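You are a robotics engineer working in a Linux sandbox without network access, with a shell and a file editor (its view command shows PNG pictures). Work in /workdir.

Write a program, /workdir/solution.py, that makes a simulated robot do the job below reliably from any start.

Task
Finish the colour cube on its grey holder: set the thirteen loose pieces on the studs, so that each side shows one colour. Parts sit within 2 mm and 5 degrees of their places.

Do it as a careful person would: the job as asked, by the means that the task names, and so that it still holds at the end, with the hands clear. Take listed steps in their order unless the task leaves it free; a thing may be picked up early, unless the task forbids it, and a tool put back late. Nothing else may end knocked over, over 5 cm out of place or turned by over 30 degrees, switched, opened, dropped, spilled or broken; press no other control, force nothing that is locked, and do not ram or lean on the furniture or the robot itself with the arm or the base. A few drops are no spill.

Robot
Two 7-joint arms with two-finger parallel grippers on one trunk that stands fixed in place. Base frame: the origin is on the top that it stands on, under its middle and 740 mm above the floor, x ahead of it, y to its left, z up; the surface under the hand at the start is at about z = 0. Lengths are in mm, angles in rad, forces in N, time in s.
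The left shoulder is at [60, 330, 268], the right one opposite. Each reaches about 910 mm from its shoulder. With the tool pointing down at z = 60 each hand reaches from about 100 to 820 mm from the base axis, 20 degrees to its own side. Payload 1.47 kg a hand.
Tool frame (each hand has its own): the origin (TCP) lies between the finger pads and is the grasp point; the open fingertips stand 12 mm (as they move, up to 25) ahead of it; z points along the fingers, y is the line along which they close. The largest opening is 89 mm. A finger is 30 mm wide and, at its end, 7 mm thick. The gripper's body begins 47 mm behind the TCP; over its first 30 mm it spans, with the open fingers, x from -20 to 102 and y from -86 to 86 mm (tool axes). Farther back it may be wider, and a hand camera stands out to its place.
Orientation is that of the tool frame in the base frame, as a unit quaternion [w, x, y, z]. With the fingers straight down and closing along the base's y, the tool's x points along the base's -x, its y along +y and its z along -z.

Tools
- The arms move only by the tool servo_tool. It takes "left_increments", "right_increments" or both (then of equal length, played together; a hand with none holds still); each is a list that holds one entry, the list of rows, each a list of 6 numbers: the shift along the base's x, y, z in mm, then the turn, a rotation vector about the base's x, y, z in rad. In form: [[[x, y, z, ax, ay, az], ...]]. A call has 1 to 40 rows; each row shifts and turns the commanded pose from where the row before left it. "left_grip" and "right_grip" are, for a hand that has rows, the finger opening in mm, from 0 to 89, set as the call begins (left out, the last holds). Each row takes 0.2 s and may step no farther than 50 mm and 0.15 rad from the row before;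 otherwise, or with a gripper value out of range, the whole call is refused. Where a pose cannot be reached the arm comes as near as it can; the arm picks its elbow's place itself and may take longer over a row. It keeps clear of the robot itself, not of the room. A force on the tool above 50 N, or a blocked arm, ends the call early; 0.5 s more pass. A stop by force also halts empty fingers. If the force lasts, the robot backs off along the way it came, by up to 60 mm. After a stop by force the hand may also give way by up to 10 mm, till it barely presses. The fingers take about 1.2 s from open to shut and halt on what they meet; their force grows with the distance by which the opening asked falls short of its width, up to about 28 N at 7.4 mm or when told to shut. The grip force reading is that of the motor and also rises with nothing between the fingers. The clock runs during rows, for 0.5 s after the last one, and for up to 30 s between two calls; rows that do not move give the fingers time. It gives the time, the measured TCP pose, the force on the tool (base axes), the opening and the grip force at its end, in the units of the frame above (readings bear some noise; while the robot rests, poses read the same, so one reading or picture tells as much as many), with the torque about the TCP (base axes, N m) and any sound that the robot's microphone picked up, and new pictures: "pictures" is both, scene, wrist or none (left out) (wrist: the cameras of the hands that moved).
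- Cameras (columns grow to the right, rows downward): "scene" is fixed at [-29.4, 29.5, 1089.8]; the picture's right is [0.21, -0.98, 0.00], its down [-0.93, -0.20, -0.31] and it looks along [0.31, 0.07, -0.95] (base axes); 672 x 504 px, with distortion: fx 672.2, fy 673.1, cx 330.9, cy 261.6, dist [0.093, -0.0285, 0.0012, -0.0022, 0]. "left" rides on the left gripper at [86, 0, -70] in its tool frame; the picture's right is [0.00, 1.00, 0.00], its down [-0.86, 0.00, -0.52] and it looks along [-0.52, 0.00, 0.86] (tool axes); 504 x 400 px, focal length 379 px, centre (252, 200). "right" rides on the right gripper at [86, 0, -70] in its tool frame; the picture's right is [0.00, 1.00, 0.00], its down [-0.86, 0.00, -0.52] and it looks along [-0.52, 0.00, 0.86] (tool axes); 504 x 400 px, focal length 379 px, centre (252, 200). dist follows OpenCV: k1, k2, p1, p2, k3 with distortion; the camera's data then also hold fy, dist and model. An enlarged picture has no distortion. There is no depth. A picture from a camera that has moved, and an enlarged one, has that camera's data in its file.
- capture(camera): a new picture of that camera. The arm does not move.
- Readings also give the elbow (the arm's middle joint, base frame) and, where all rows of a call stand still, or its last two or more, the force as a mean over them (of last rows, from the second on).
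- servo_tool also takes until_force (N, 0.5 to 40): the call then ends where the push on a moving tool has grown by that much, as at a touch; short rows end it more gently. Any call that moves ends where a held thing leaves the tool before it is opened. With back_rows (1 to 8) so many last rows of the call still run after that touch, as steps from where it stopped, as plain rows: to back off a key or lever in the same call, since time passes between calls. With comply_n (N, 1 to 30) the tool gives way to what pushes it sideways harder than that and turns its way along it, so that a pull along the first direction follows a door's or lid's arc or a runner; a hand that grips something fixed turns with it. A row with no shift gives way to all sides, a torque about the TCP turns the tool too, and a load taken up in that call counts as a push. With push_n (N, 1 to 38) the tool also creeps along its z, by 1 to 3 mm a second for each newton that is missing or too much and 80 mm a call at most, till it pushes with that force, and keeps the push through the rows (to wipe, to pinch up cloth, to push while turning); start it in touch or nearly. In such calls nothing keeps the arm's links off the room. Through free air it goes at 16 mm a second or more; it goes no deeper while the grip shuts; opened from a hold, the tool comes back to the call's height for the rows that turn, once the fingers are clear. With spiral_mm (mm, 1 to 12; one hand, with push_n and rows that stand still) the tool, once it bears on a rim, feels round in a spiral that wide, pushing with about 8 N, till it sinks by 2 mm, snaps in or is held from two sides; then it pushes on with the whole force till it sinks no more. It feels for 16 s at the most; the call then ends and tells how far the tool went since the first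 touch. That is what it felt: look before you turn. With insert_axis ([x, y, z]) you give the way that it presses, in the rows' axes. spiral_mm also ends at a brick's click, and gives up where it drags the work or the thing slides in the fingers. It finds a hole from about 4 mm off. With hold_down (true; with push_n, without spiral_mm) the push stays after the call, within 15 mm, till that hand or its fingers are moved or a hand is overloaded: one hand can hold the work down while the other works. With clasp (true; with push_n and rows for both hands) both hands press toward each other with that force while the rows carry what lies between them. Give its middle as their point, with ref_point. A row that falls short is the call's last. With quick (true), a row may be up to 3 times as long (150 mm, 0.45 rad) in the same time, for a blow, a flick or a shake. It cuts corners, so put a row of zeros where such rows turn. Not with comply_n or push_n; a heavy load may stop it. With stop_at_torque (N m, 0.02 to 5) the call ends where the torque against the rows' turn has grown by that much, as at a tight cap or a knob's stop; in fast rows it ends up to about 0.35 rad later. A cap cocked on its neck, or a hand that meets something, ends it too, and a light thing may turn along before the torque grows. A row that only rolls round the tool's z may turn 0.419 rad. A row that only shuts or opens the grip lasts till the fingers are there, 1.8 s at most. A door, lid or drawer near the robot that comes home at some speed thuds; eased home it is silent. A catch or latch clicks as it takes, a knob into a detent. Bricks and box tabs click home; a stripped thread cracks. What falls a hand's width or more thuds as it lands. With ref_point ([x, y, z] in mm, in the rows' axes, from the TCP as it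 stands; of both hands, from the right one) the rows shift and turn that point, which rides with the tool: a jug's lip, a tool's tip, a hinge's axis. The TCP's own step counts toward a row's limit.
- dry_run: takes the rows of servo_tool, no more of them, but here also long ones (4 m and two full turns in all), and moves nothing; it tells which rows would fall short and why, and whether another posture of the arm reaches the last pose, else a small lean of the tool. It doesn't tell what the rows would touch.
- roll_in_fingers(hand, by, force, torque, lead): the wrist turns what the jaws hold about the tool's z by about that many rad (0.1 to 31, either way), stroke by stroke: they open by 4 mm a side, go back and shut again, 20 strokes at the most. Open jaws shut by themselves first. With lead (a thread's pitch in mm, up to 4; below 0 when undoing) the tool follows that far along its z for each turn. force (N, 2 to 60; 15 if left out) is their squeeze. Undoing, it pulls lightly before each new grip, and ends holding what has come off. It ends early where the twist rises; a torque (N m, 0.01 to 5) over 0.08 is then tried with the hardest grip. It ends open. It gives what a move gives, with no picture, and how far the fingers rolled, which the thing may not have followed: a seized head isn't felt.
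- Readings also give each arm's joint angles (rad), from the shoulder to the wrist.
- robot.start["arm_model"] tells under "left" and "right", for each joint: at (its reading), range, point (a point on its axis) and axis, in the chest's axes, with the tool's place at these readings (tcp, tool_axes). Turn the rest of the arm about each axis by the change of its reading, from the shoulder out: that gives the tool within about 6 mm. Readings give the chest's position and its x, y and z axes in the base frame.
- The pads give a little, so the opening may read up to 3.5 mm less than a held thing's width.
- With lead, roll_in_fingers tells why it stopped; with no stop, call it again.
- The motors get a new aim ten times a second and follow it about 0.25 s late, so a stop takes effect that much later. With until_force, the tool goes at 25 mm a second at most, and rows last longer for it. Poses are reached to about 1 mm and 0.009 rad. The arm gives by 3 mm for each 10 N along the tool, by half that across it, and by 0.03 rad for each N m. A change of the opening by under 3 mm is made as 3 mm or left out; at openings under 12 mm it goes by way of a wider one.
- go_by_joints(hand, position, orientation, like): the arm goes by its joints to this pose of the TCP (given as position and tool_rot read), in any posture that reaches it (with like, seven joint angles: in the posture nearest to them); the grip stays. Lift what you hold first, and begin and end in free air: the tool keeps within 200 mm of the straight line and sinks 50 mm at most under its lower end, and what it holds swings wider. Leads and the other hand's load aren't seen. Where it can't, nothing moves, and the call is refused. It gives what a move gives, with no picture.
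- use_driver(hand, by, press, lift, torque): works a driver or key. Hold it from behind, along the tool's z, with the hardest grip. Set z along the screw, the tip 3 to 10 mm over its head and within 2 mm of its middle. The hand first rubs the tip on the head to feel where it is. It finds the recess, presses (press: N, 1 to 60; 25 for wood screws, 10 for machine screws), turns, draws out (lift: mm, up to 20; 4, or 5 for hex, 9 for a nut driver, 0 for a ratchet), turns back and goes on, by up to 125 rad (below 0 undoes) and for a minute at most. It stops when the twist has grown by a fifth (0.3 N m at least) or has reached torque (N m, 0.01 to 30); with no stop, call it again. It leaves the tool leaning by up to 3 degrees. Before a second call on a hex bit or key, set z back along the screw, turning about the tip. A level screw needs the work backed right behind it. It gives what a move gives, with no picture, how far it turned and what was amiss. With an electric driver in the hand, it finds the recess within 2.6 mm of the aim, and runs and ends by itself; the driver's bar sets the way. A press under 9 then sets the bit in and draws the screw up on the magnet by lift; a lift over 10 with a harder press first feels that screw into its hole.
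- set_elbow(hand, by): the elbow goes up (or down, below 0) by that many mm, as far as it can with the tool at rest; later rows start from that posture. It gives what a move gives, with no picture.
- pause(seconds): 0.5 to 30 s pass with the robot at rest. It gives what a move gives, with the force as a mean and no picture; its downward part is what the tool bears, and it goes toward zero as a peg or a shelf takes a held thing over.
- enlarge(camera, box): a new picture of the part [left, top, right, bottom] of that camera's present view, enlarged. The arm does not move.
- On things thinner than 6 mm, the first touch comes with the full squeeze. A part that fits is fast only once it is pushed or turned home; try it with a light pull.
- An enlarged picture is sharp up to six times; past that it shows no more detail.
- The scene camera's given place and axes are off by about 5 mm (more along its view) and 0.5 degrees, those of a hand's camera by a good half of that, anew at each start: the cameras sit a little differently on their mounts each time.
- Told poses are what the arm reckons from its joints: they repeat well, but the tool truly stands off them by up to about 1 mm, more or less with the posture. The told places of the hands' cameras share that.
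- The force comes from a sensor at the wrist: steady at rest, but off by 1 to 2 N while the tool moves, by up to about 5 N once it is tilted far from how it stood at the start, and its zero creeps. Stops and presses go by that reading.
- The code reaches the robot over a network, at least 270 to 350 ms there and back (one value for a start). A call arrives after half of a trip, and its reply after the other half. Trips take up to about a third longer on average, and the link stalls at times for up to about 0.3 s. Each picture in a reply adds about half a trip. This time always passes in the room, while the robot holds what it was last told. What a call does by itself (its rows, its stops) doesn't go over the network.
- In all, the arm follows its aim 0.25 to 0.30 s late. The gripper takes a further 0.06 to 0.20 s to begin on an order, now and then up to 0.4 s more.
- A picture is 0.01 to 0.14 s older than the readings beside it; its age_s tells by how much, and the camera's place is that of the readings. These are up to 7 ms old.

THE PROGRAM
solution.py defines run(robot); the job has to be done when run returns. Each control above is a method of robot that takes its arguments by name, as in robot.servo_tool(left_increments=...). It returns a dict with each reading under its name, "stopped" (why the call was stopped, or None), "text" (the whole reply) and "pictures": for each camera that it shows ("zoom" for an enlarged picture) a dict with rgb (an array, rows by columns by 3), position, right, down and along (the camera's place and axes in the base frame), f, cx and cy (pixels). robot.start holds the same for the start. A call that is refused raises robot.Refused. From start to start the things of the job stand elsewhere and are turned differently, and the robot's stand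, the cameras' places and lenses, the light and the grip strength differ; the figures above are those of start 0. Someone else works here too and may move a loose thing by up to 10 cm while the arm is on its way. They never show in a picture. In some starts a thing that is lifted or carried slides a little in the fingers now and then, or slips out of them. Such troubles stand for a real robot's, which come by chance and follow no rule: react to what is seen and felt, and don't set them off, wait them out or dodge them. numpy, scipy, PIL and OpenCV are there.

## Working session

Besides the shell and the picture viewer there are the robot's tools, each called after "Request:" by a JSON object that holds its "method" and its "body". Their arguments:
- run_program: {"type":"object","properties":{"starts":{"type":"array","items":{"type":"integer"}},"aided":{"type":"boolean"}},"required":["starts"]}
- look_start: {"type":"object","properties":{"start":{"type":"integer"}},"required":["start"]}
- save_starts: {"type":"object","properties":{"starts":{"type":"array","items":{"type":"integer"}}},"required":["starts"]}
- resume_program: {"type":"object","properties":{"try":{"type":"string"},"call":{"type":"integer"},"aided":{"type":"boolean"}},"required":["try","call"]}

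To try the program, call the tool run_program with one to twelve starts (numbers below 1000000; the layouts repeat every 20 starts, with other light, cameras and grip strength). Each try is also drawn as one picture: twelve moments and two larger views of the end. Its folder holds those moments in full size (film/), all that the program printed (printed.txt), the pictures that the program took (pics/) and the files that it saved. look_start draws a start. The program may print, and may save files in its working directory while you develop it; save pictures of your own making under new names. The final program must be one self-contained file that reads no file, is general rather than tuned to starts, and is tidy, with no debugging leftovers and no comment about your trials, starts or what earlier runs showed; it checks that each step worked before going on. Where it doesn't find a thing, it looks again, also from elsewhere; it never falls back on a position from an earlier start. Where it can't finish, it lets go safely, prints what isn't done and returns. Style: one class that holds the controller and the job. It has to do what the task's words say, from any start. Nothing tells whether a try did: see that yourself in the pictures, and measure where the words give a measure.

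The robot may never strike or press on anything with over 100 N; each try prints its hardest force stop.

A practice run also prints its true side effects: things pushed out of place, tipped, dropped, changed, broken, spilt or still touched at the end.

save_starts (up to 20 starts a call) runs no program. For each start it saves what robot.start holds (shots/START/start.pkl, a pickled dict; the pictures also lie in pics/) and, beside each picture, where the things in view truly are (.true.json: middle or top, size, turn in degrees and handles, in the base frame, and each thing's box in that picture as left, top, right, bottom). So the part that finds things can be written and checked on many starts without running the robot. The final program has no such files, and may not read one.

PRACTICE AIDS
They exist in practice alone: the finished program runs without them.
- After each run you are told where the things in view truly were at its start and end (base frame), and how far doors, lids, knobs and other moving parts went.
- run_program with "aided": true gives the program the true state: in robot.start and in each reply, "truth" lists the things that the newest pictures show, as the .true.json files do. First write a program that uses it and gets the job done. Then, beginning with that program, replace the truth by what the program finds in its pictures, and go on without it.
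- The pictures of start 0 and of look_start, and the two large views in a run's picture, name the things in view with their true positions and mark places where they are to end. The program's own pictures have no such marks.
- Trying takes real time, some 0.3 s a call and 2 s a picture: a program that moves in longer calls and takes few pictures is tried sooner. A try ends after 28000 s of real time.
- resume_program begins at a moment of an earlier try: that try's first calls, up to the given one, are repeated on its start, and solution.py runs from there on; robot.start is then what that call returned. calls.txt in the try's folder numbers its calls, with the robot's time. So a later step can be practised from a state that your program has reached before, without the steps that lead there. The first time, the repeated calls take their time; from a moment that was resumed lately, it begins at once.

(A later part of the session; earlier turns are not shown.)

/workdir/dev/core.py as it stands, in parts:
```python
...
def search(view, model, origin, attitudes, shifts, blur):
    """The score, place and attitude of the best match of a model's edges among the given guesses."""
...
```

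```bash
cd /workdir && sed -n 760,1100p dev/core.py
```

```text
    def piece_for(self, cell):
        return next((piece for piece in self.pieces if piece.cell == cell), None)

    def plan_viewpoints(self):
        """Poses from which a hand can look down on the table round the cube, and what each of them covers."""
        for hand in HANDS:
            origin = self.cube[hand][0]
            for offset, yaw in itertools.product(grid(480, 80), np.arange(8) * QUARTER / 2):
                pose = np.r_[(origin + offset)[:2], SURVEY_HEIGHT, yaw, 0]
                own_side = pose[1] * np.sign(self.shoulder(hand)[1]) > -100
                if own_side and offset[0] < 250 and abs(offset[1]) < 450 and pose[0] > 170 and self.strain(hand, pose) < 0.5:
                    view = self.camera(hand, pose[:3], tool_axes(pose))
                    screens = hand_boxes(pose[:3], tool_axes(pose), WIDE)[:6] + [(origin + 50 * UP, np.eye(3), np.full(3, 42))]
                    self.viewpoints.append(SimpleNamespace(hand=hand, pose=pose, view=view, screens=screens,
                                                           covers=self.covered(view, screens)))

    def worth(self, viewpoint):
        """What a look from here promises, for the way that it takes."""
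        worth = self.chance[viewpoint.covers].sum() * (1.0 if len(self.pieces) < len(self.wanted()) else 0.1)
        for piece in self.pieces:
            nearest = np.unravel_index(apart(MAP[COARSE], piece.centre).argmin(), self.chance.shape)
            if piece.cell is None and viewpoint.covers[nearest]:
                worth += 0.3 * face_quality(viewpoint.view, piece.centre, piece.axes) @ piece.wish
        return worth / (1 + 0.4 * (viewpoint.hand != self.active) + apart(viewpoint.pose, self.pose(viewpoint.hand)) / 1500)

    def survey(self):
        """Looks round until every open cell has its piece, or no view promises anything more."""
        self.identify()
        for _ in range(40):
            if all(self.piece_for(cell) for cell in self.wanted()):
                return
            best = max(self.viewpoints, key=self.worth)
            if self.worth(best) < 0.01:
                return
            self.use(best.hand)
            if self.swing(best.hand, best.pose):
                if self.opening(best.hand) < WIDE - 5:
                    self.grip(best.hand, WIDE)
                self.observe(best.hand)
            else:
                self.viewpoints = [other for other in self.viewpoints if other is not best]

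    # Handling

    def room_map(self):
        """For each map point, how far it lies outside (or, below 0, inside) whatever is not known as bare table."""
        taken = cv2.morphologyEx((~self.bare).astype(np.uint8), cv2.MORPH_OPEN, np.ones((7, 7), np.uint8))
        outside, inside = (cv2.distanceTransform(mask, cv2.DIST_L2, 3) for mask in (1 - taken, taken))
        return (outside - inside) * MAP_STEP

    def clearance(self, hand, pose, room, piece=None):
        """The least gap between the hand and anything but this piece."""
        origin, axes = self.cube[hand]
        height = DECK + PITCH * (3 if len(self.wanted()) < 9 else 2 + STUD / PITCH)
        boxes = [(origin, axes, np.array([38, 38, height])), (origin, axes, np.array([HOLDER, HOLDER, DECK]))]
        boxes += [(other.centre, other.axes, HALF + [0, 0, 4]) for other in self.pieces if other is not piece]
        points = box_points(hand_boxes(pose[:3], tool_axes(pose), READY))
        unknown = sample(room, (points - MAP[0, 0])[:, 1::-1] / MAP_STEP) + 0.4 * points[:, 2]
        return min(box_distance(points, boxes).min(), unknown.min())

    @staticmethod
    def holding_pose(centre, yaw, lean, hold):
        """The pose in which a piece that sits at `hold` in the tool's frame is at `centre`."""
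        pose = np.r_[centre, yaw, lean]
        return shifted(pose, -tool_axes(pose) @ hold)

    def ways(self, piece):
        """The grasps for a piece, best first: those that set it on its stud, then those that lay it down better."""
        axes = piece.axes if piece.cell is None else piece.axes @ piece.attitude
        top, room, ways = axes[:, 2], self.room_map(), []
        sides = [face for face in range(6) if abs((axes @ FACES[face])[2]) < 0.5]
        for hand, face, leans in itertools.product(HANDS, sides, [None, *LEANS]):
            if leans is None:
                if piece.cell is None or top[2] < 0.9:
                    continue
                hold = np.array([0, 0, TIP - GRIP_DEPTH + HALF[2]])
                cost = 0.7 * self.finger_meets_neighbour(piece.cell, face) + 0.6 * (face not in stickers_of(piece.cell))
            else:
                hold = np.array([-4, 0, TIP - 3])
                across = np.cross(axes @ FACES[face], UP)
                roll = QUARTER * round((leans[1] - leans[0]) / QUARTER)
                gain = (turn(*across * roll) @ top - top)[2]
                if abs(across @ top) > 0.5 or (roll and gain < 0.5):
                    continue
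                cost = 20 - 10 * gain + abs(leans[0]) - abs(leans[1] - leans[0]) * 3
            pose = self.holding_pose(piece.centre, heading(-axes @ FACES[face]), leans[0] if leans else 0, hold)
            strain = self.strain(hand, pose)
            gap = self.clearance(hand, pose, room, piece) if strain < 1 else 0
            if gap > 1:
                key = (piece.cell, hand, face, leans)
                cost += (2 * strain + 3 / gap + 0.5 * (hand != self.active) + apart(pose, self.shoulder(hand)) / 500
                         + 3 * self.tried[key])
                ways.append(SimpleNamespace(key=key, cost=cost, hand=hand, pose=pose, hold=hold, face=face, leans=leans))
        return sorted(ways, key=lambda way: way.cost)

    def finger_meets_neighbour(self, cell, face):
        across = FACES[(face + 1) % 4].astype(int)
        return tuple(cell + across) in self.built or tuple(cell - across) in self.built

    def pick(self, piece, way):
        """Takes a piece. Gives None where the arm can't get there, else whether the piece is in the hand."""
        hand, pose = way.hand, way.pose
        back = -45 * tool_axes(pose)[:, 2]
        if not self.travel(hand, shifted(pose, back), READY, then=[pose]):
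            return None
        cell, centre = piece.cell, piece.centre
        if self.examine(hand, centre) is not piece:
            self.forget(piece)
            self.expect_near(centre, 100)
            self.move(hand, [at_height(self.pose(hand), TRAVEL_HEIGHT)], WIDE)
            return False
        self.identify()
        if piece.cell != cell:
            return False
        yaw = pose[3] + wrap(4 * (heading(piece.axes[:, 0]) - pose[3])) / 4
        pose = self.holding_pose(piece.centre, yaw, pose[4], way.hold)
        if not (self.move(hand, [shifted(pose, back / 2)]) and self.move(hand, [pose], step=5, force=5)):
            self.move(hand, [shifted(pose, back)])
            return False
        self.grip(hand, SQUEEZE)
        if not self.holds(hand):
            self.grip(hand, READY)
            self.move(hand, [shifted(pose, back)])
            return False
        self.forget(piece)
        return True

    def holds(self, hand):
        return 21 < self.opening(hand) < 27

    def lose(self, hand):
        """Notes that the piece has left the hand about here."""
        self.tipped_cost = 1.0
        self.expect_near(self.tool(hand)[0], 70)
        self.move(hand, [at_height(self.pose(hand), max(TRAVEL_HEIGHT, self.pose(hand)[2]))])

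    def set_down(self, way):
        """Lays the piece in the hand on a free part of the table."""
        hand, lean = way.hand, way.leans[1] if way.leans else 0
        room, origin = self.room_map(), self.cube[hand][0]
        spots = MAP[COARSE].reshape(-1, 3) + (origin[2] + HALF[2]) * UP
        free = np.min([room[COARSE].ravel(), apart(spots, origin) - 75,
                       *(apart(spots, piece.centre) - 17 for piece in self.pieces)], 0)
        handy = origin + [0, 170 * np.sign(self.shoulder(hand)[1]), 0]
        self.move(hand, [at_height(self.pose(hand), TRAVEL_HEIGHT)], step=25)
        for spot, twist in itertools.product(spots[np.argsort(apart(spots, handy) / 6 - np.minimum(free, 70))[:12]],
                                             (0, 0.7, -0.7, 1.4, -1.4)):
            pose = self.holding_pose(spot, heading(spot - self.shoulder(hand)) + np.pi + twist, lean, way.hold)
            path = [at_height(pose, TRAVEL_HEIGHT), shifted(pose, 25 * UP)]
            if not self.holds(hand):
                return
            if self.strain(hand, pose) < 0.8 and self.clearance(hand, pose, room) > 5 and self.reachable(hand, [*path, pose]):
                if self.move(hand, path, step=25):
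                    self.move(hand, [shifted(pose, -6 * UP)], step=1.5, force=3)
                    if self.holds(hand):
                        self.grip(hand, READY)
                        self.move(hand, [shifted(self.pose(hand), -45 * tool_axes(pose)[:, 2])], step=10)
                        if self.examine(hand, spot) is None:
                            self.expect_near(spot, 30)
                        return True
        if self.holds(hand):
            raise RuntimeError("there is no free place to lay a piece down")

    def look_in_hand(self, hand, cell, face, hold):
        """Where the piece sits in the tool's frame and how far it is tipped there; None where it isn't made out."""
        position, tool = self.tool(hand)
        view, screens = self.picture(hand, position + tool @ hold, 46), self.fingers(hand)

        def model(centre, axes):
            edges = [body_edges(view.eye, centre, axes, ANY_CONTRAST), sticker_edges(view.eye, centre, axes, stickers_of(cell))]
            return clear_edges(view, np.concatenate(edges), screens)

        upright = tool @ np.array([FACES[face], np.cross(-UP, FACES[face]), -UP])
        attitudes = [turn(*tool[:, 1] * tilt) @ upright for tilt in np.radians(np.arange(-15, 16, 3))]
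        _, centre, axes = search(view, model, position + tool @ hold, attitudes, grid(6, 0.5, tool.T[::2]), 0.4)
        support, centre, axes = refine(view, model, centre, axes, np.array([2, 0.7, 2, 0.01, 0.08, 0.01]), tool)
        if support < 0.5:
            return None
        return (centre - position) @ tool, turn_between(upright, axes) @ tool[:, 1]

    def place(self, cell, way):
        """Carries the piece in the hand to its cell and lets it go on the stud. Tells whether it got so far."""
        hand, (origin, axes) = way.hand, self.cube[way.hand]
        seat, yaw = cell_centre(origin, axes, cell), heading(-axes @ FACES[way.face])
        aside = 2.0 * axes @ [cell[0], cell[1], 0]
        above = self.holding_pose(seat + aside + (PITCH + (13 if cell[2] == 1 else 6)) * UP, yaw, 0, way.hold)
        if not self.move(hand, [at_height(self.pose(hand), above[2]), above], step=25):
            return False
        grasp = self.look_in_hand(hand, cell, way.face, way.hold)
        if grasp is None:
            return False
        hold, tilt = grasp
        depth = TIP + HALF[2] - hold[2]
        if not (4 < depth < 11 and abs(hold[0]) < 6 and abs(tilt) < 0.15):
            return False
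        lean = -tilt if abs(tilt) > 0.05 else 0.0
        ready = seat + (STUD + 3) * UP
        if not (self.move(hand, [self.holding_pose(seat + aside + (PITCH + 5) * UP, yaw, lean, hold)], step=10)
                and self.move(hand, [self.holding_pose(ready + aside, yaw, lean, hold)], step=3, force=3)):
            return False
        self.move(hand, [self.holding_pose(ready, yaw, lean, hold)], step=1)
        position, tool = self.tool(hand)
        error = (ready - position - tool @ hold) * [1, 1, 0]
        if np.linalg.norm(error) > 1:
            self.move(hand, [shifted(self.pose(hand), 0.5 * error)])
        self.move(hand, [shifted(self.pose(hand), -(STUD + 4) * UP)], step=1, force=3)
        position, tool = self.tool(hand)
        short = (position + tool @ hold - seat)[2]
        if not self.holds(hand) or short > (max(depth, STUD) + 2 if self.finger_meets_neighbour(cell, way.face) else STUD - 0.5):
            return False
        self.grip(hand, LET_GO)
        self.move(hand, [shifted(self.pose(hand), 15 * UP)], step=5)
        return True

    def seated(self, hand, view, cell):
        """Whether a view shows the piece of this cell in its place, with the right colours outward."""
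        origin, axes = self.cube[hand]
        seat, screens = cell_centre(origin, axes, cell), self.fingers(hand) + self.cube_boxes(hand, cell)

        def model(centre, attitude):
            return clear_edges(view, sticker_edges(view.eye, centre, attitude, stickers_of(cell)), screens)

        support, centre, attitude = refine(view, model, seat, axes, np.array([1, 1, 0.7, 0.02, 0.02, 0.05]))
        quality = face_quality(view, centre, attitude)
        colours = {face: face_colour(view, centre, attitude, face, screens) for face in stickers_of(cell) if quality[face] > 0.3}
        right = all(colour is None or colour_costs(colour, self.palette()).argmin() == face for face, colour in colours.items())
        return right and support > 0.6 and np.linalg.norm(centre - seat) < 2 and np.linalg.norm(turn_between(axes, attitude)) < 0.085

    def check(self, hand, cell):
        """Looks at a cell from outside and tells whether its piece is home."""
        origin, axes = self.cube[hand]
        seat = cell_centre(origin, axes, cell)
        pose = np.r_[seat[:2], TRAVEL_HEIGHT, heading(-axes @ cell) if any(cell[:2]) else self.pose(hand)[3], 0]
        pose = self.with_twist(hand, pose, np.clip(self.twist(hand, pose), 0.3 - MAX_TWIST, MAX_TWIST - 0.3))
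        pose = shifted(pose, 40 * tool_axes(pose)[:, 0])
        self.move(hand, [at_height(self.pose(hand), TRAVEL_HEIGHT), pose], WIDE)
        return self.seated(hand, self.picture(hand, seat, 80), cell)

    def fill(self, cell):
        """One step toward filling a cell: sets its piece, or lays it or an unread piece down better."""
        self.survey()
        piece = self.piece_for(cell) or self.piece_for(None)
        for way in self.ways(piece)[:8] if piece else []:
            self.tried[way.key] += 1
            taken = self.pick(piece, way)
            if taken is None:
                continue
            if taken and way.leans is None and self.place(cell, way):
                if self.check(way.hand, cell):
                    self.built.append(cell)
                else:
                    raise RuntimeError("not seated")
            elif taken and not (self.holds(way.hand) and self.set_down(way)):
                self.lose(way.hand)
            return

    def build(self):
        for hand in HANDS:
            self.park(hand)
        origin, axes = self.find_cube()
        for hand in reversed(HANDS):
            self.calibrate(hand, origin, axes)
        self.bare |= apart(MAP, origin) < 90
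        area = (apart(MAP[COARSE], origin) < 450) & (np.abs(MAP[COARSE][..., 0] - origin[0]) < 220)
        self.chance = len(ORDER) * area / area.sum()
        self.plan_viewpoints()
        for cell in ORDER:
            for _ in range(8):
                if cell not in self.built:
                    self.fill(cell)
            if cell not in self.built:
                raise RuntimeError(f"gave up on {cell}")
        self.park(self.active)


def run(robot):
    CubeBuilder(robot).build()
```

```bash
cd /workdir && for s in 0 1 3 4 7 8 9; do echo "== $s"; grep -E "^\[[0-9]+ [0-9]+\] (cal |observed|END|EXC)" runs/010_start$s/trace.txt | awk 'NR<=2 || /END|EXC/' | cut -c1-200;  grep -E "examine" runs/010_start$s/trace.txt | grep -v NONE | python3 -c "
import sys,re
for l in sys.stdin:
    m=re.search(r'(stud|piec|plai|edge|corn|[a-z]{4}) \[([^\]]*)\] yaw',l)
    if m:
        v=[float(x) for x in m.group(2).split()]
        if max(abs(v[0]),abs(v[1]))>6: print(l.strip()[:170])
" | head -5; done
```

```text
== 0
[22 49] cal right [338.5  90.6  -0.1] 0.57 [ 89.9   3.  -70.7]
[41 86] cal left [339.   89.9  -0.1] 0.09 [ 89.1   0.9 -71.7]
[898 1182] EXC gave up on (1, 1, 1)
[900 1187] END open [(1, 1, 1), (1, -1, 1), (-1, -1, 1), (-1, 1, 1), (0, 0, 2), (1, 0, 2), (-1, 0, 2), (0, 1, 2), (0, -1, 2), (1, 1, 2), (1, -1, 2), (-1, -1, 2), (-1, 1, 2)] pics 490 real 1396
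[76 122]   examine [339.6 153.   12.5] [339.1 152.7  12.5] ,.,,,. 0.92 edge [27.9 62.3 -0.5] yaw -174.0 tilt 0
[102 148]   examine [296.   32.3  12.5] [295.9  34.8  12.5] ,,,U,. 0.72 stud [ 15.1 -82.8   4.5] yaw -98.0 tilt 0
[370 481]   examine [334.6  24.9  12.5] [334.5  25.1  12.5] .,,,.,. 0.6 stud [-23.5 -73.1   4.5] yaw -98.0 tilt 0
== 1
[22 49] cal right [ 339.  -109.9   -0.1] 0.19 [ 87.1  -1.9 -67.4]
[39 85] cal left [ 340.4 -110.3   -0.1] 0.16 [ 88.8   1.2 -72.9]
[889 1460] EXC gave up on (1, 1, 1)
[891 1465] END open [(1, 1, 1), (1, -1, 1), (-1, -1, 1), (-1, 1, 1), (0, 0, 2), (1, 0, 2), (-1, 0, 2), (0, 1, 2), (0, -1, 2), (1, 1, 2), (1, -1, 2), (-1, -1, 2), (-1, 1, 2)] pics 470 real 1781
[60 100]   examine [339.8 -47.7  12.5] [339.8 -47.4  12.5] ,,,,. 0.61 stud [-9.8 36.4  4.5] yaw 61.0 tilt 0
== 3
[23 47] cal right [338.4  -9.9  -0.1] 0.2 [ 89.1   2.2 -73.9]
[42 83] cal left [338.8  -9.9  -0.1] 0.27 [ 89.5  -1.1 -71.9]
[824 1236] EXC gave up on (0, -1, 2)
[826 1240] END open [(0, -1, 2), (1, 1, 2), (1, -1, 2), (-1, -1, 2), (-1, 1, 2)] pics 359 real 1325
[94 132]   examine [327.5 -74.7  12.5] [327.4 -74.7  12.5] ,,.,,. 0.63 plai [ 56.6 -34.3  -0.5] yaw -79.0 tilt 0
[103 142]   examine [327.4 -74.7  12.5] [336.  -71.9  12.5] .,,.,.,.T 0.71 plai [ 48.  -37.1  -0.5] yaw -79.0 tilt 0
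== 4
[27 61] cal right [339.3 -60.3  -0. ] 0.02 [ 85.7  -2.  -69.1]
[46 98] cal left [338.7 -59.8  -0. ] 0.27 [ 89.4  -0.9 -68.4]
[857 1133] EXC gave up on (1, 1, 1)
[859 1139] END open [(1, 1, 1), (1, -1, 1), (-1, -1, 1), (-1, 1, 1), (0, 0, 2), (1, 0, 2), (-1, 0, 2), (0, 1, 2), (0, -1, 2), (1, 1, 2), (1, -1, 2), (-1, -1, 2), (-1, 1, 2)] pics 450 real 1351
[101 155]   examine [337.7   2.2  12.5] [340.4   2.1  12.5] .,.,,,. 0.81 corn [-2.4 57.9 -0.5] yaw -120.0 tilt 0
== 7
[23 50] cal right [289.1  39.3  -0. ] 0.21 [ 86.4   0.7 -74.3]
[42 86] cal left [289.   40.3  -0. ] 0.03 [ 86.3   0.9 -70. ]
[913 1246] EXC gave up on (1, 1, 1)
[915 1252] END open [(1, 1, 1), (1, -1, 1), (-1, -1, 1), (-1, 1, 1), (0, 0, 2), (1, 0, 2), (-1, 0, 2), (0, 1, 2), (0, -1, 2), (1, 1, 2), (1, -1, 2), (-1, -1, 2), (-1, 1, 2)] pics 503 real 1422
[94 143]   examine [290.2 -24.5  12.5] [278.1 -24.9  12.5] ,,.,,. 0.63 plai [ 31.9 -45.1  -0.5] yaw 34.0 tilt 0
[134 196]   examine [278.1 -24.9  12.5] [288.5 -24.   12.5] ,,.,.,.. 0.71 plai [ 21.5 -46.   -0.5] yaw 34.0 tilt 0
[354 524]   examine [278.2 104.7  12.5] [278.2 105.   12.5] ,,.,,. 0.63 edge [-40.2  53.   -0.5] yaw 130.0 tilt 0
[358 532]   examine [278.2 105.   12.5] [287.2 103.   12.5] .,.,.,,.. 0.71 edge [-49.2  55.   -0.5] yaw 130.0 tilt 0
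== 8
[22 51] cal right [339.2  -9.5  -0. ] 0.19 [ 88.5   1.3 -69.7]
[41 88] cal left [340.   -8.8  -0. ] 0.27 [ 88.4   0.4 -76.8]
[820 1204] EXC gave up on (1, 1, 1)
[822 1210] END open [(1, 1, 1), (1, -1, 1), (-1, -1, 1), (-1, 1, 1), (0, 0, 2), (1, 0, 2), (-1, 0, 2), (0, 1, 2), (0, -1, 2), (1, 1, 2), (1, -1, 2), (-1, -1, 2), (-1, 1, 2)] pics 413 real 1391
[89 137]   examine [338.5 -73.1  12.5] [339.7 -74.5  12.5] ,,,.,. 0.63 stud [104.3  49.5   4.5] yaw -149.0 tilt 0
[102 154]   examine [339.7 -74.5  12.5] [336.8 -74.   12.5] .,,,.B,.T 0.72 stud [107.2  49.    4.5] yaw -149.0 tilt 0
[112 172]   examine [339.5  53.3  12.5] [336.5  53.2  12.5] .,.,,,. 0.85 stud [-20.5  72.8   4.5] yaw 89.0 tilt 0
== 9
[23 51] cal right [ 289.3 -109.8    0. ] 0.16 [ 83.2   0.4 -63.8]
[42 88] cal left [ 289.1 -110.2    0. ] 0.06 [ 86.4  -1.6 -69.5]
[924 1299] EXC gave up on (1, 1, 1)
[926 1304] END open [(1, 1, 1), (1, -1, 1), (-1, -1, 1), (-1, 1, 1), (0, 0, 2), (1, 0, 2), (-1, 0, 2), (0, 1, 2), (0, -1, 2), (1, 1, 2), (1, -1, 2), (-1, -1, 2), (-1, 1, 2)] pics 512 real 1470
[57 101]   examine [  76.7 -161.9   12.5] [  79.5 -163.1   12.5] ,,,.,. 0.76 stud [6.5 0.1 4.5] yaw -118.0 tilt 0
[58 101]   examine [ 283.3 -173.5   12.5] [ 283.3 -173.4   12.5] .,,,.,. 0.61 corn [ 45.7 -35.6  -0.5] yaw -124.0 tilt 0
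[71 111]   examine [290.9 -46.5  12.5] [290.2 -45.7  12.5] ,,.,,. 0.6 corn [ 97.8 -52.3  -0.5] yaw -140.0 tilt 0
[113 162]   examine [290.2 -45.7  12.5] [279.  -45.1  12.5] ,,..,,.. 0.63 stud [80.  90.1  4.5] yaw 36.0 tilt 0
[328 491]   examine [ 446.7 -368.9   12.1] [ 448.3 -368.6   12.2] ..,..,..,P,TTTT 0.7 stud [-6.3 -0.4 -0.2] yaw -144.0 tilt 90
```

```bash
cd /workdir && cat dev/fits.py; grep -vE "^\[[0-9]+ [0-9]+\]    " runs/010_start5/trace.txt | cut -c1-190 | head -150
```

```text
import pickle,sys,cv2,numpy as np,glob
# usage: fits.py 'runs/glob' who cols [filter expr on (n,q)]
who=sys.argv[2].split(','); cols=int(sys.argv[3]); w=1500//cols; cond=sys.argv[4] if len(sys.argv)>4 else 'True'; ims=[]
for d in sorted(glob.glob(sys.argv[1])):
    V,F=pickle.load(open(d+'/views.pkl','rb'))
    for name,n,q,i,P in F:
        if name in who and eval(cond):
            im=cv2.imdecode(V[i]['png'],1)[...,::-1].astype(np.float32); im=np.clip(255*(im/np.percentile(im,99.5))**.7,0,255).astype(np.uint8); k=w/im.shape[1]
            im=cv2.resize(im,(w,int(im.shape[0]*k)),interpolation=cv2.INTER_AREA)
            for p in P: cv2.circle(im,tuple(np.round(((p+.5)*k-.5)*16).astype(int).tolist()),14,(0,255,0),-1,cv2.LINE_AA,4)
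            cv2.putText(im,f"{d.split('start')[1]}:{n} q{q:.2f}",(3,14),0,.45,(0,255,255),1); ims.append(im)
print(len(ims)); ims=ims[:cols*cols]; h=ims[0].shape[0]; ims=[cv2.resize(i,(w,h)) for i in ims]
while len(ims)%cols: ims.append(0*ims[0])
cv2.imwrite('view/a.png',np.vstack([np.hstack(ims[k:k+cols]) for k in range(0,len(ims),cols)]))
[22 49] cal right [338.9  -9.7  -0.1] 0.18 [ 83.2  -3.4 -68.9]
[41 85] cal left [338.8 -10.2  -0.1] -0.3 [ 86.9  -1.6 -69.8]
[44 90]   examine [474.5 166.1  12.6] [474.5 166.1  12.2] ,,.,,U 1.0 edge [-0.5  0.9 -0.2] yaw -62.0 tilt 0
[45 90]   examine [336.1 218.7  12.4] [336.2 218.8  12. ] ,,.,.,. 0.98 stud [-1.2  0.2  5. ] yaw -132.0 tilt 0
[46 90]   examine [269.2  92.5  12.5] [269.6  92.7  12.4] ,,,B,. 0.94 stud [-0.6  0.3  4.6] yaw -165.0 tilt 0
[47 90]   examine [342.4 143.3  12.5] [342.5 143.1  12.4] ,,.,,U 1.0 corn [-0.5 -0.1 -0.4] yaw 174.0 tilt 0
[48 90]   examine [320.1 297.   12.6] [319.7 297.2  12.3] ,,,P,U 1.0 corn [-1.7 -0.2 -0.3] yaw 21.0 tilt 0
[49 90]   examine [341.3  65.5  12.5] NONE q 0.19 stud [-72.3  27.5   4.5] yaw -165.0 tilt 0
[49 90] observed 5 known 0 of 13 chance 8.36
[52 100]   examine [474.1  21.4  12.5] [474.2  21.4  12.1] ,.,,,. 1.0 stud [-0.2  0.6  4.9] yaw -134.0 tilt 0
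[53 100]   examine [436.1 -50.5  12.5] [436.1 -50.4  12.3] ,.,,,U 1.0 edge [-0.1  0.4 -0.3] yaw -127.0 tilt 0
[54 100]   examine [ 463.2 -104.9   12.5] [ 463.  -104.7   12.2] ,.,,,U 1.0 edge [-0.   0.7 -0.2] yaw 144.0 tilt 0
[55 100]   examine [ 222.5 -133.    12.4] [ 222.7 -132.7   12.2] .,,,,U 1.0 plai [ 0.3  0.7 -0.2] yaw -134.0 tilt 0
[56 100]   examine [ 310.5 -143.6   12.5] [ 310.6 -143.2   12.3] .,,,,U 1.0 edge [ 0.4  0.2 -0.3] yaw -12.0 tilt 0
[57 100]   examine [ 378.9 -324.2   12.5] [ 379.4 -323.7   12. ] .,B,,,U 0.98 corn [ 0.6  1.7 -0. ] yaw 55.0 tilt 0
[58 100]   examine [ 408.3 -107.5   12.5] [ 408.2 -107.6   12.2] ,B,,,U 1.0 corn [-0.2  0.6 -0.2] yaw 3.0 tilt 0
[58 100] observed 12 known 0 of 13 chance 4.12
[61 110]   examine [474.5 166.1  12.2] [475.1 168.   12. ] ,,.,T,UU 1.0 edge [-1.1 -1.  -0. ] yaw -62.0 tilt 0
[62 110]   examine [336.2 218.8  12. ] [336.3 221.3  11.8] ,,.,..,.. 0.94 stud [-1.3 -2.3  5.2] yaw -132.0 tilt 0
[63 110]   examine [269.6  92.7  12.4] [269.8  94.7  12.1] K,,,BB,.. 0.98 stud [-0.8 -1.7  4.9] yaw -165.0 tilt 0
[64 110]   examine [342.5 143.1  12.4] [342.8 145.4  11.9] ,,..,.,UU 0.96 corn [-0.8 -2.4  0.1] yaw 174.0 tilt 0
[65 110]   examine [319.7 297.2  12.3] [320.  299.9  12.3] ,,,PP,UU 0.98 corn [-2.  -2.9 -0.3] yaw 21.0 tilt 0
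[66 110]   examine [474.2  21.4  12.1] [474.6  22.8  12. ] ,.,,B,.. 1.0 stud [-0.6 -0.8  5. ] yaw -134.0 tilt 0
[67 110]   examine [436.1 -50.4  12.3] [436.3 -49.3  12.3] ,.,,B,UU 1.0 edge [-0.3 -0.7 -0.3] yaw -127.0 tilt 0
[68 110]   examine [ 463.  -104.7   12.2] [ 463.  -103.8   12.1] ,.,,,UU 0.83 edge [ 0.  -0.2 -0.1] yaw 144.0 tilt 0
[69 110]   examine [ 222.7 -132.7   12.2] [ 222.1 -130.6   11.7] ..,,,.,UU 1.0 plai [ 0.9 -1.4  0.3] yaw -134.0 tilt 0
[70 110]   examine [ 310.6 -143.2   12.3] [ 310.4 -141.5   12.1] .,,,.,UU 1.0 edge [ 0.6 -1.5 -0.1] yaw -12.0 tilt 0
[71 110]   examine [ 408.2 -107.6   12.2] [ 408.1 -106.2   12. ] T,B,,,UU 1.0 corn [-0.1 -0.8  0. ] yaw 3.0 tilt 0
[72 110]   examine [148.   49.9  12.5] [148.7  50.   12.1] .,,,.,. 0.89 stud [ 0.3 -3.   4.9] yaw -172.0 tilt 0
[72 110] observed 13 known 2 of 13 chance 3.4
[75 120]   examine [336.3 221.3  11.8] [338.2 217.7  11.7] ,,..,..,... 0.89 stud [-3.2  1.3  5.3] yaw -132.0 tilt 0
[76 120]   examine [269.8  94.7  12.1] [271.   91.8  11.7] K,,.,BBB,... 1.0 stud [-2.   1.2  5.3] yaw -165.0 tilt 0
[77 120]   examine [342.8 145.4  11.9] [344.5 142.4  11.5] ,T,...,.,UUU 0.96 corn [-2.5  0.6  0.5] yaw 174.0 tilt 0
[78 120]   examine [320.  299.9  12.3] [321.8 296.2  11.6] ,,K,PPP,UUU 0.96 corn [-3.8  0.8  0.4] yaw 21.0 tilt 0
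[79 120]   examine [474.6  22.8  12. ] [476.5  20.2  11.8] ,.,T,B,... 0.94 stud [-2.5  1.8  5.2] yaw -134.0 tilt 0
[80 120]   examine [436.3 -49.3  12.3] [437.5 -52.   12. ] ,..,.,B,UUU 1.0 edge [-1.5  2.   0. ] yaw -127.0 tilt 0
[81 120]   examine [ 463.  -103.8   12.1] [ 464.7 -106.6   11.8] ,..,.,,UUU 0.96 edge [-1.7  2.6  0.2] yaw 144.0 tilt 0
[82 120]   examine [ 310.4 -141.5   12.1] [ 310.9 -144.3   12. ] .,.,,.,UUU 0.94 edge [ 0.1  1.3 -0. ] yaw -12.0 tilt 0
[83 120]   examine [148.7  50.   12.1] [149.8  47.   11.8] .,,,..,.. 1.0 stud [-0.8  0.   5.2] yaw -172.0 tilt 0
[83 120] observed 13 known 5 of 13 chance 3.1
[86 131]   examine [338.2 217.7  11.7] [334.6 218.8  11.6] K,,..,..,.... 1.0 stud [0.4 0.2 5.4] yaw -132.0 tilt 0
[87 131]   examine [344.5 142.4  11.5] [341.1 143.1  11.4] P,T,...,..,UUUU 1.0 corn [ 0.9 -0.1  0.6] yaw 174.0 tilt 0
[88 131]   examine [437.5 -52.   12. ] [435.2 -50.7  11.8] .,...,.,B,UUUU 0.87 edge [0.8 0.7 0.2] yaw -127.0 tilt 0
[89 131]   examine [ 464.7 -106.6   11.8] [ 462.3 -105.4   11.7] .,...,.,,UUUU 0.94 edge [0.7 1.4 0.3] yaw 144.0 tilt 0
[90 131]   examine [336.4  52.9  12.5] NONE q 0.56 stud [-67.4  40.1   4.5] yaw -165.0 tilt 0
[91 131]   examine [549.1 203.9  12.5] NONE q 0.35 edge [-75.1 -36.9  -0.5] yaw -62.0 tilt 0
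[92 131]   examine [ 548.  -128.6   12.5] NONE q 0.35 edge [-85.   24.6  -0.5] yaw 144.0 tilt 0
[93 131]   examine [ 548.8 -100.9   12.5] NONE q 0.15 edge [-85.8  -3.1  -0.5] yaw 144.0 tilt 0
[93 131] observed 13 known 7 of 13 chance 3.01
[97 143]   examine [ 462.3 -105.4   11.7] [ 463.1 -104.1   11.1] .,...,..,K,UUUUU 0.98 edge [-0.1  0.1  0.9] yaw 144.0 tilt 0
[98 143]   examine [ 222.1 -130.6   11.7] [ 222.9 -133.3   11.5] ..,,,..,UUU 0.96 plai [0.1 1.3 0.5] yaw -134.0 tilt 0
[99 143]   examine [ 310.9 -144.3   12. ] [ 311.  -143.5   11.5] .,.,P,..,UUUU 0.93 edge [0.  0.5 0.5] yaw -12.0 tilt 0
[100 143]   examine [ 304.3 -518.5   12.5] NONE q 0.33 corn [ 75.7 196.5  -0.5] yaw 55.0 tilt 0
[100 143] observed 13 known 11 of 13 chance 1.51
[104 150]   examine [334.6 218.8  11.6] NONE q 0.56 stud [0.4 0.2 5.4] yaw -132.0 tilt 0
[105 150]   examine [149.8  47.   11.8] [147.5  47.   11.3] ..,P,,..,... 0.98 stud [1.5 0.  5.7] yaw -172.0 tilt 0
[105 150] observed 13 known 13 of 13 chance 1.24
[108 158]   examine [271.   91.8  11.7] [269.1  92.1  12. ] K,,.,BBBB,.... 1.0 stud [-0.1  0.9  5. ] yaw -165.0 tilt 0
[111 164] pick ((1, 1, 1), 'left', 0, None) [271.   91.8  41.7] True
[113 168] inhand (1, 1, 1) 0 (array([ 0.3,  0.4, -0.2]), 0.3) 0.93 stud [ -0.6   0.1 -25.8] yaw -90.0 tilt 0
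[119 179] place (1, 1, 1) True
[121 181] check (1, 1, 1) True stud [0.  0.3 3.6] yaw -90.0 tilt 0
[124 189]   examine [476.5  20.2  11.8] NONE q 0.0 stud [-41.5  53.8   5.2] yaw -121.0 tilt 0
[125 191] pick ((1, -1, 1), 'left', 3, None) [476.5  20.2  41.8] False
[129 194]   examine [334.6 218.8  11.6] [336.7 220.5  11.3] K,,...,...,..... 1.0 stud [-1.7 -1.5  5.7] yaw -132.0 tilt 0
[130 194]   examine [435.6  74.4  12.5] [436.   74.4  12.5] ,,T,,. 1.0 stud [-1.  -0.4  4.5] yaw -121.0 tilt 0
[131 194]   examine [552.4 -83.9  12.5] NONE q 0.3 edge [-89.4 -20.1  -0.5] yaw 144.0 tilt 0
[132 194]   examine [552.4 -83.9  12.5] NONE q 0.3 edge [-89.4 -20.1  -0.5] yaw 144.0 tilt 0
[133 194]   examine [552.6 -47.1  12.5] NONE q 0.44 edge [-89.6 -56.9  -0.5] yaw 144.0 tilt 0
[133 194] observed 12 known 12 of 12 chance 1.54
[136 204]   examine [436.   74.4  12.5] [435.   73.5  12.2] ,,T,B,.. 1.0 stud [0.  0.5 4.8] yaw -121.0 tilt 0
[139 210] pick ((1, -1, 1), 'left', 0, None) [436.   74.4  42.5] True
[141 213] inhand (1, -1, 1) 0 (array([ 1. ,  0.3, -1.7]), -0.5) 0.89 stud [ -0.6   0.1 -25.7] yaw -91.0 tilt 0
[148 224] place (1, -1, 1) True
[150 227] check (1, -1, 1) True stud [0.3 0.3 3.6] yaw -90.0 tilt 0
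[153 234]   examine [147.5  47.   11.3] [149.2  47.1  12. ] ..,P,T,..,.... 1.0 stud [-0.2 -0.1  5. ] yaw -172.0 tilt 0
[156 239] pick ((-1, -1, 1), 'left', 3, None) [147.5  47.   41.3] True
[158 243] inhand (-1, -1, 1) 3 (array([-0.3,  0.4,  0.1]), 1.0) 0.87 stud [ -0.3   1.3 -25.9] yaw -91.0 tilt 0
[165 255] place (-1, -1, 1) True
[167 258] check (-1, -1, 1) True stud [0.3 0.  3.6] yaw -90.0 tilt 0
[170 265]   examine [336.7 220.5  11.3] [335.7 218.4  11.9] KK,,...,...,...... 0.98 stud [-0.7  0.6  5.1] yaw -132.0 tilt 0
[173 271] pick ((-1, 1, 1), 'left', 1, None) [336.7 220.5  41.3] True
[175 274] inhand (-1, 1, 1) 1 (array([ 0.8,  0.4, -0.3]), 0.3) 0.86 stud [  0.8   1.1 -25.2] yaw -90.0 tilt 0
[181 285] place (-1, 1, 1) True
[183 293] check (-1, 1, 1) True stud [0.  0.  3.6] yaw -90.0 tilt 0
[186 300]   examine [ 222.9 -133.3   11.5] [ 223.  -132.9   12. ] ..,,,...,UUUU 1.0 plai [-0.   0.9  0. ] yaw -134.0 tilt 0
[189 306] pick ((0, 0, 2), 'left', 1, None) [ 222.9 -133.3   41.5] True
[191 311] inhand (0, 0, 2) 1 (array([1.9, 0.4, 0.2]), -0.4) 0.97 plai [  0.3   1.4 -29.8] yaw 0.0 tilt 0
[198 323] place (0, 0, 2) True
[200 324] check (0, 0, 2) True plai [ 0.2  0.2 -0.4] yaw 0.0 tilt 0
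[203 330]   examine [435.2 -50.7  11.8] [436.3 -50.3  12.5] .,...,.,BB,UUUUU 0.94 edge [-0.3  0.3 -0.5] yaw -127.0 tilt 0
[206 336] pick ((1, 0, 2), 'left', 0, None) [435.2 -50.7  41.8] True
[208 339] inhand (1, 0, 2) 0 (array([1. , 0.5, 0.6]), -0.6) 0.83 edge [  1.   -0.4 -30.4] yaw -90.0 tilt 1
[214 350] place (1, 0, 2) True
[216 351] check (1, 0, 2) True edge [ 0.2  0.3 -0.4] yaw -90.0 tilt 0
[219 357]   examine [ 311.  -143.5   11.5] [ 310.8 -142.6   11.9] .,.,PP,..,UUUUU 1.0 edge [ 0.2 -0.4  0.1] yaw -12.0 tilt 0
[222 362] pick ((-1, 0, 2), 'left', 2, None) [ 311.  -143.5   41.5] True
[224 366] inhand (-1, 0, 2) 2 (array([ 1.2,  0.4, -0. ]), -0.3) 0.93 edge [ -0.4   0.6 -29.5] yaw -90.0 tilt 0
[230 377] place (-1, 0, 2) True
[232 379] check (-1, 0, 2) True edge [ 0.2  0.  -0.4] yaw -90.0 tilt 0
[237 388]   examine [ 463.1 -104.1   11.1] [ 463.3 -103.2   11.9] .,...,..,KK,UUUUUU 1.0 edge [-0.3 -0.8  0.1] yaw 144.0 tilt 0
[240 394] pick ((0, 1, 2), 'right', 1, None) [ 463.1 -104.1   41.1] True
[242 399] inhand (0, 1, 2) 1 (array([ 0.6, -0.1,  0.3]), -0.5) 0.92 edge [  0.4   0.4 -30.2] yaw -90.0 tilt 0
[248 410] place (0, 1, 2) True
[250 412] check (0, 1, 2) True edge [ 0.1 -0.3 -0.4] yaw -90.0 tilt 0
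[255 420]   examine [475.1 168.   12. ] [473.4 166.3  11.9] ,,.,TT,UUU 1.0 edge [0.6 0.7 0.1] yaw -62.0 tilt 0
[258 426] pick ((0, -1, 2), 'left', 3, None) [475.1 168.   42. ] True
[260 429] inhand (0, -1, 2) 3 (array([ 0.2,  0.4, -0.8]), -0.8) 0.98 edge [  0.5   1.  -29. ] yaw -90.0 tilt 0
[264 436] place (0, -1, 2) False
[271 450]   examine [380.  220.   12.4] [379.7 219.3  12.3] ,,,T,U 0.98 edge [ 0.3  0.7 -0.3] yaw -19.0 tilt 0
[271 450] set_down [379.7 219.5  86.6] True
[274 455]   examine [379.7 219.3  12.3] [380.  219.8  12.2] .,,,T,UU 0.89 edge [ 0.   0.2 -0.2] yaw -19.0 tilt 0
[277 461] pick ((0, -1, 2), 'left', 0, None) [379.7 219.3  42.3] True
[279 464] inhand (0, -1, 2) 0 (array([-0.4,  0.4, -0.1]), -0.7) 0.85 edge [ -0.8   0.4 -29.1] yaw -90.0 tilt 0
[285 475] place (0, -1, 2) True
[287 478] check (0, -1, 2) True edge [ 0.3  0.2 -0.4] yaw -90.0 tilt 0
[292 488]   examine [ 379.4 -323.7   12. ] [ 381.  -322.1   12.4] .,B,K,,UU 1.0 corn [-1.   0.1 -0.4] yaw 55.0 tilt 0
[295 494] pick ((1, 1, 2), 'right', 1, None) [ 379.4 -323.7   42. ] True
[297 501] inhand (1, 1, 2) 1 (array([ 0.8, -0.2,  1.3]), 0.1) 0.92 corn [  0.2   0.6 -30.5] yaw -90.0 tilt 0
[303 512] place (1, 1, 2) True
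[305 515] check (1, 1, 2) True corn [ 0.1 -0.4 -0.4] yaw -90.0 tilt 0
[308 519]   examine [ 408.1 -106.2   12. ] [ 408.3 -106.5   12.1] TT,B,,,UUU 1.0 corn [-0.3 -0.5 -0.1] yaw 3.0 tilt 0
[311 525] pick ((1, -1, 2), 'right', 3, None) [ 408.1 -106.2   42. ] True
[313 529] inhand (1, -1, 2) 3 (array([ 0.4, -0.2,  0.6]), -0.4) 0.92 corn [ -0.1  -0.9 -30.7] yaw -90.0 tilt 0
[319 540] place (1, -1, 2) True
[321 542] check (1, -1, 2) True corn [-0.  -0.4 -0.4] yaw -90.0 tilt 0
[326 551]   examine [341.1 143.1  11.4] [341.8 143.6  11.5] PP,T,...,..,UUUUU 1.0 corn [ 0.2 -0.6  0.5] yaw 174.0 tilt 0
[329 557] pick ((-1, -1, 2), 'left', 2, None) [341.1 143.1  41.4] True
[331 565] inhand (-1, -1, 2) 2 (array([ 0.1,  0.4, -0.1]), -0.4) 0.88 corn [  0.1  -0.2 -30. ] yaw -90.0 tilt 0
[337 576] place (-1, -1, 2) True
[339 578] check (-1, -1, 2) True corn [ 0.3  0.  -0.4] yaw -89.0 tilt 0
[342 583]   examine [321.8 296.2  11.6] [317.9 297.1  12.1] ,,K,PPPP,UUUU 1.0 corn [ 0.1 -0.1 -0.1] yaw 21.0 tilt 0
[345 589] pick ((-1, 1, 2), 'left', 2, None) [321.8 296.2  41.6] True
[347 593] inhand (-1, 1, 2) 2 (array([ 1.4,  0.4, -0.3]), -0.6) 0.95 corn [ -0.6  -0.1 -29.6] yaw -90.0 tilt 0
[354 605] place (-1, 1, 2) True
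[356 607] check (-1, 1, 2) True corn [ 0.   0.  -0.4] yaw -90.0 tilt 0
[360 615] palette [[-63.0, -76.0, 13.0], [-135.0, 11.0, -9.0], [-38.0, -30.0, -92.0], [-24.0, 60.0, 47.0], [-65.0, 20.0, -94.0], [0.0, 0.0, 0.0]]
[360 615] END open [] pics 117 real 377
```

```bash
cd /workdir && python3 - <<'E'
import pickle,cv2,numpy as np
ims=[]
for s,ns in ((0,(76,102)),(1,(60,)),(3,(94,)),(4,(101,)),(7,(94,)),(8,(89,112)),(9,(57,))):
    V,F=pickle.load(open(f'runs/010_start{s}/views.pkl','rb'))
    for name,n,q,i,P in F:
        if name=='examine' and n in ns:
            im=cv2.imdecode(V[i]['png'],1)[...,::-1].astype(np.float32); im=np.clip(255*(im/np.percentile(im,99.5))**.7,0,255).astype(np.uint8); w=450;k=w/im.shape[1]
            im=cv2.resize(im,(w,357),interpolation=cv2.INTER_AREA)
            for p in P: cv2.circle(im,tuple(np.round(((p+.5)*k-.5)*16).astype(int).tolist()),14,(0,255,0),-1,cv2.LINE_AA,4)
            cv2.putText(im,f"{s}:{n} q{q:.2f}",(3,14),0,.45,(0,255,255),1); ims.append(im)
cv2.imwrite('view/a.png',np.vstack([np.hstack(ims[k:k+3]) for k in range(0,9,3)]))
E
```

```text
(no output)
```

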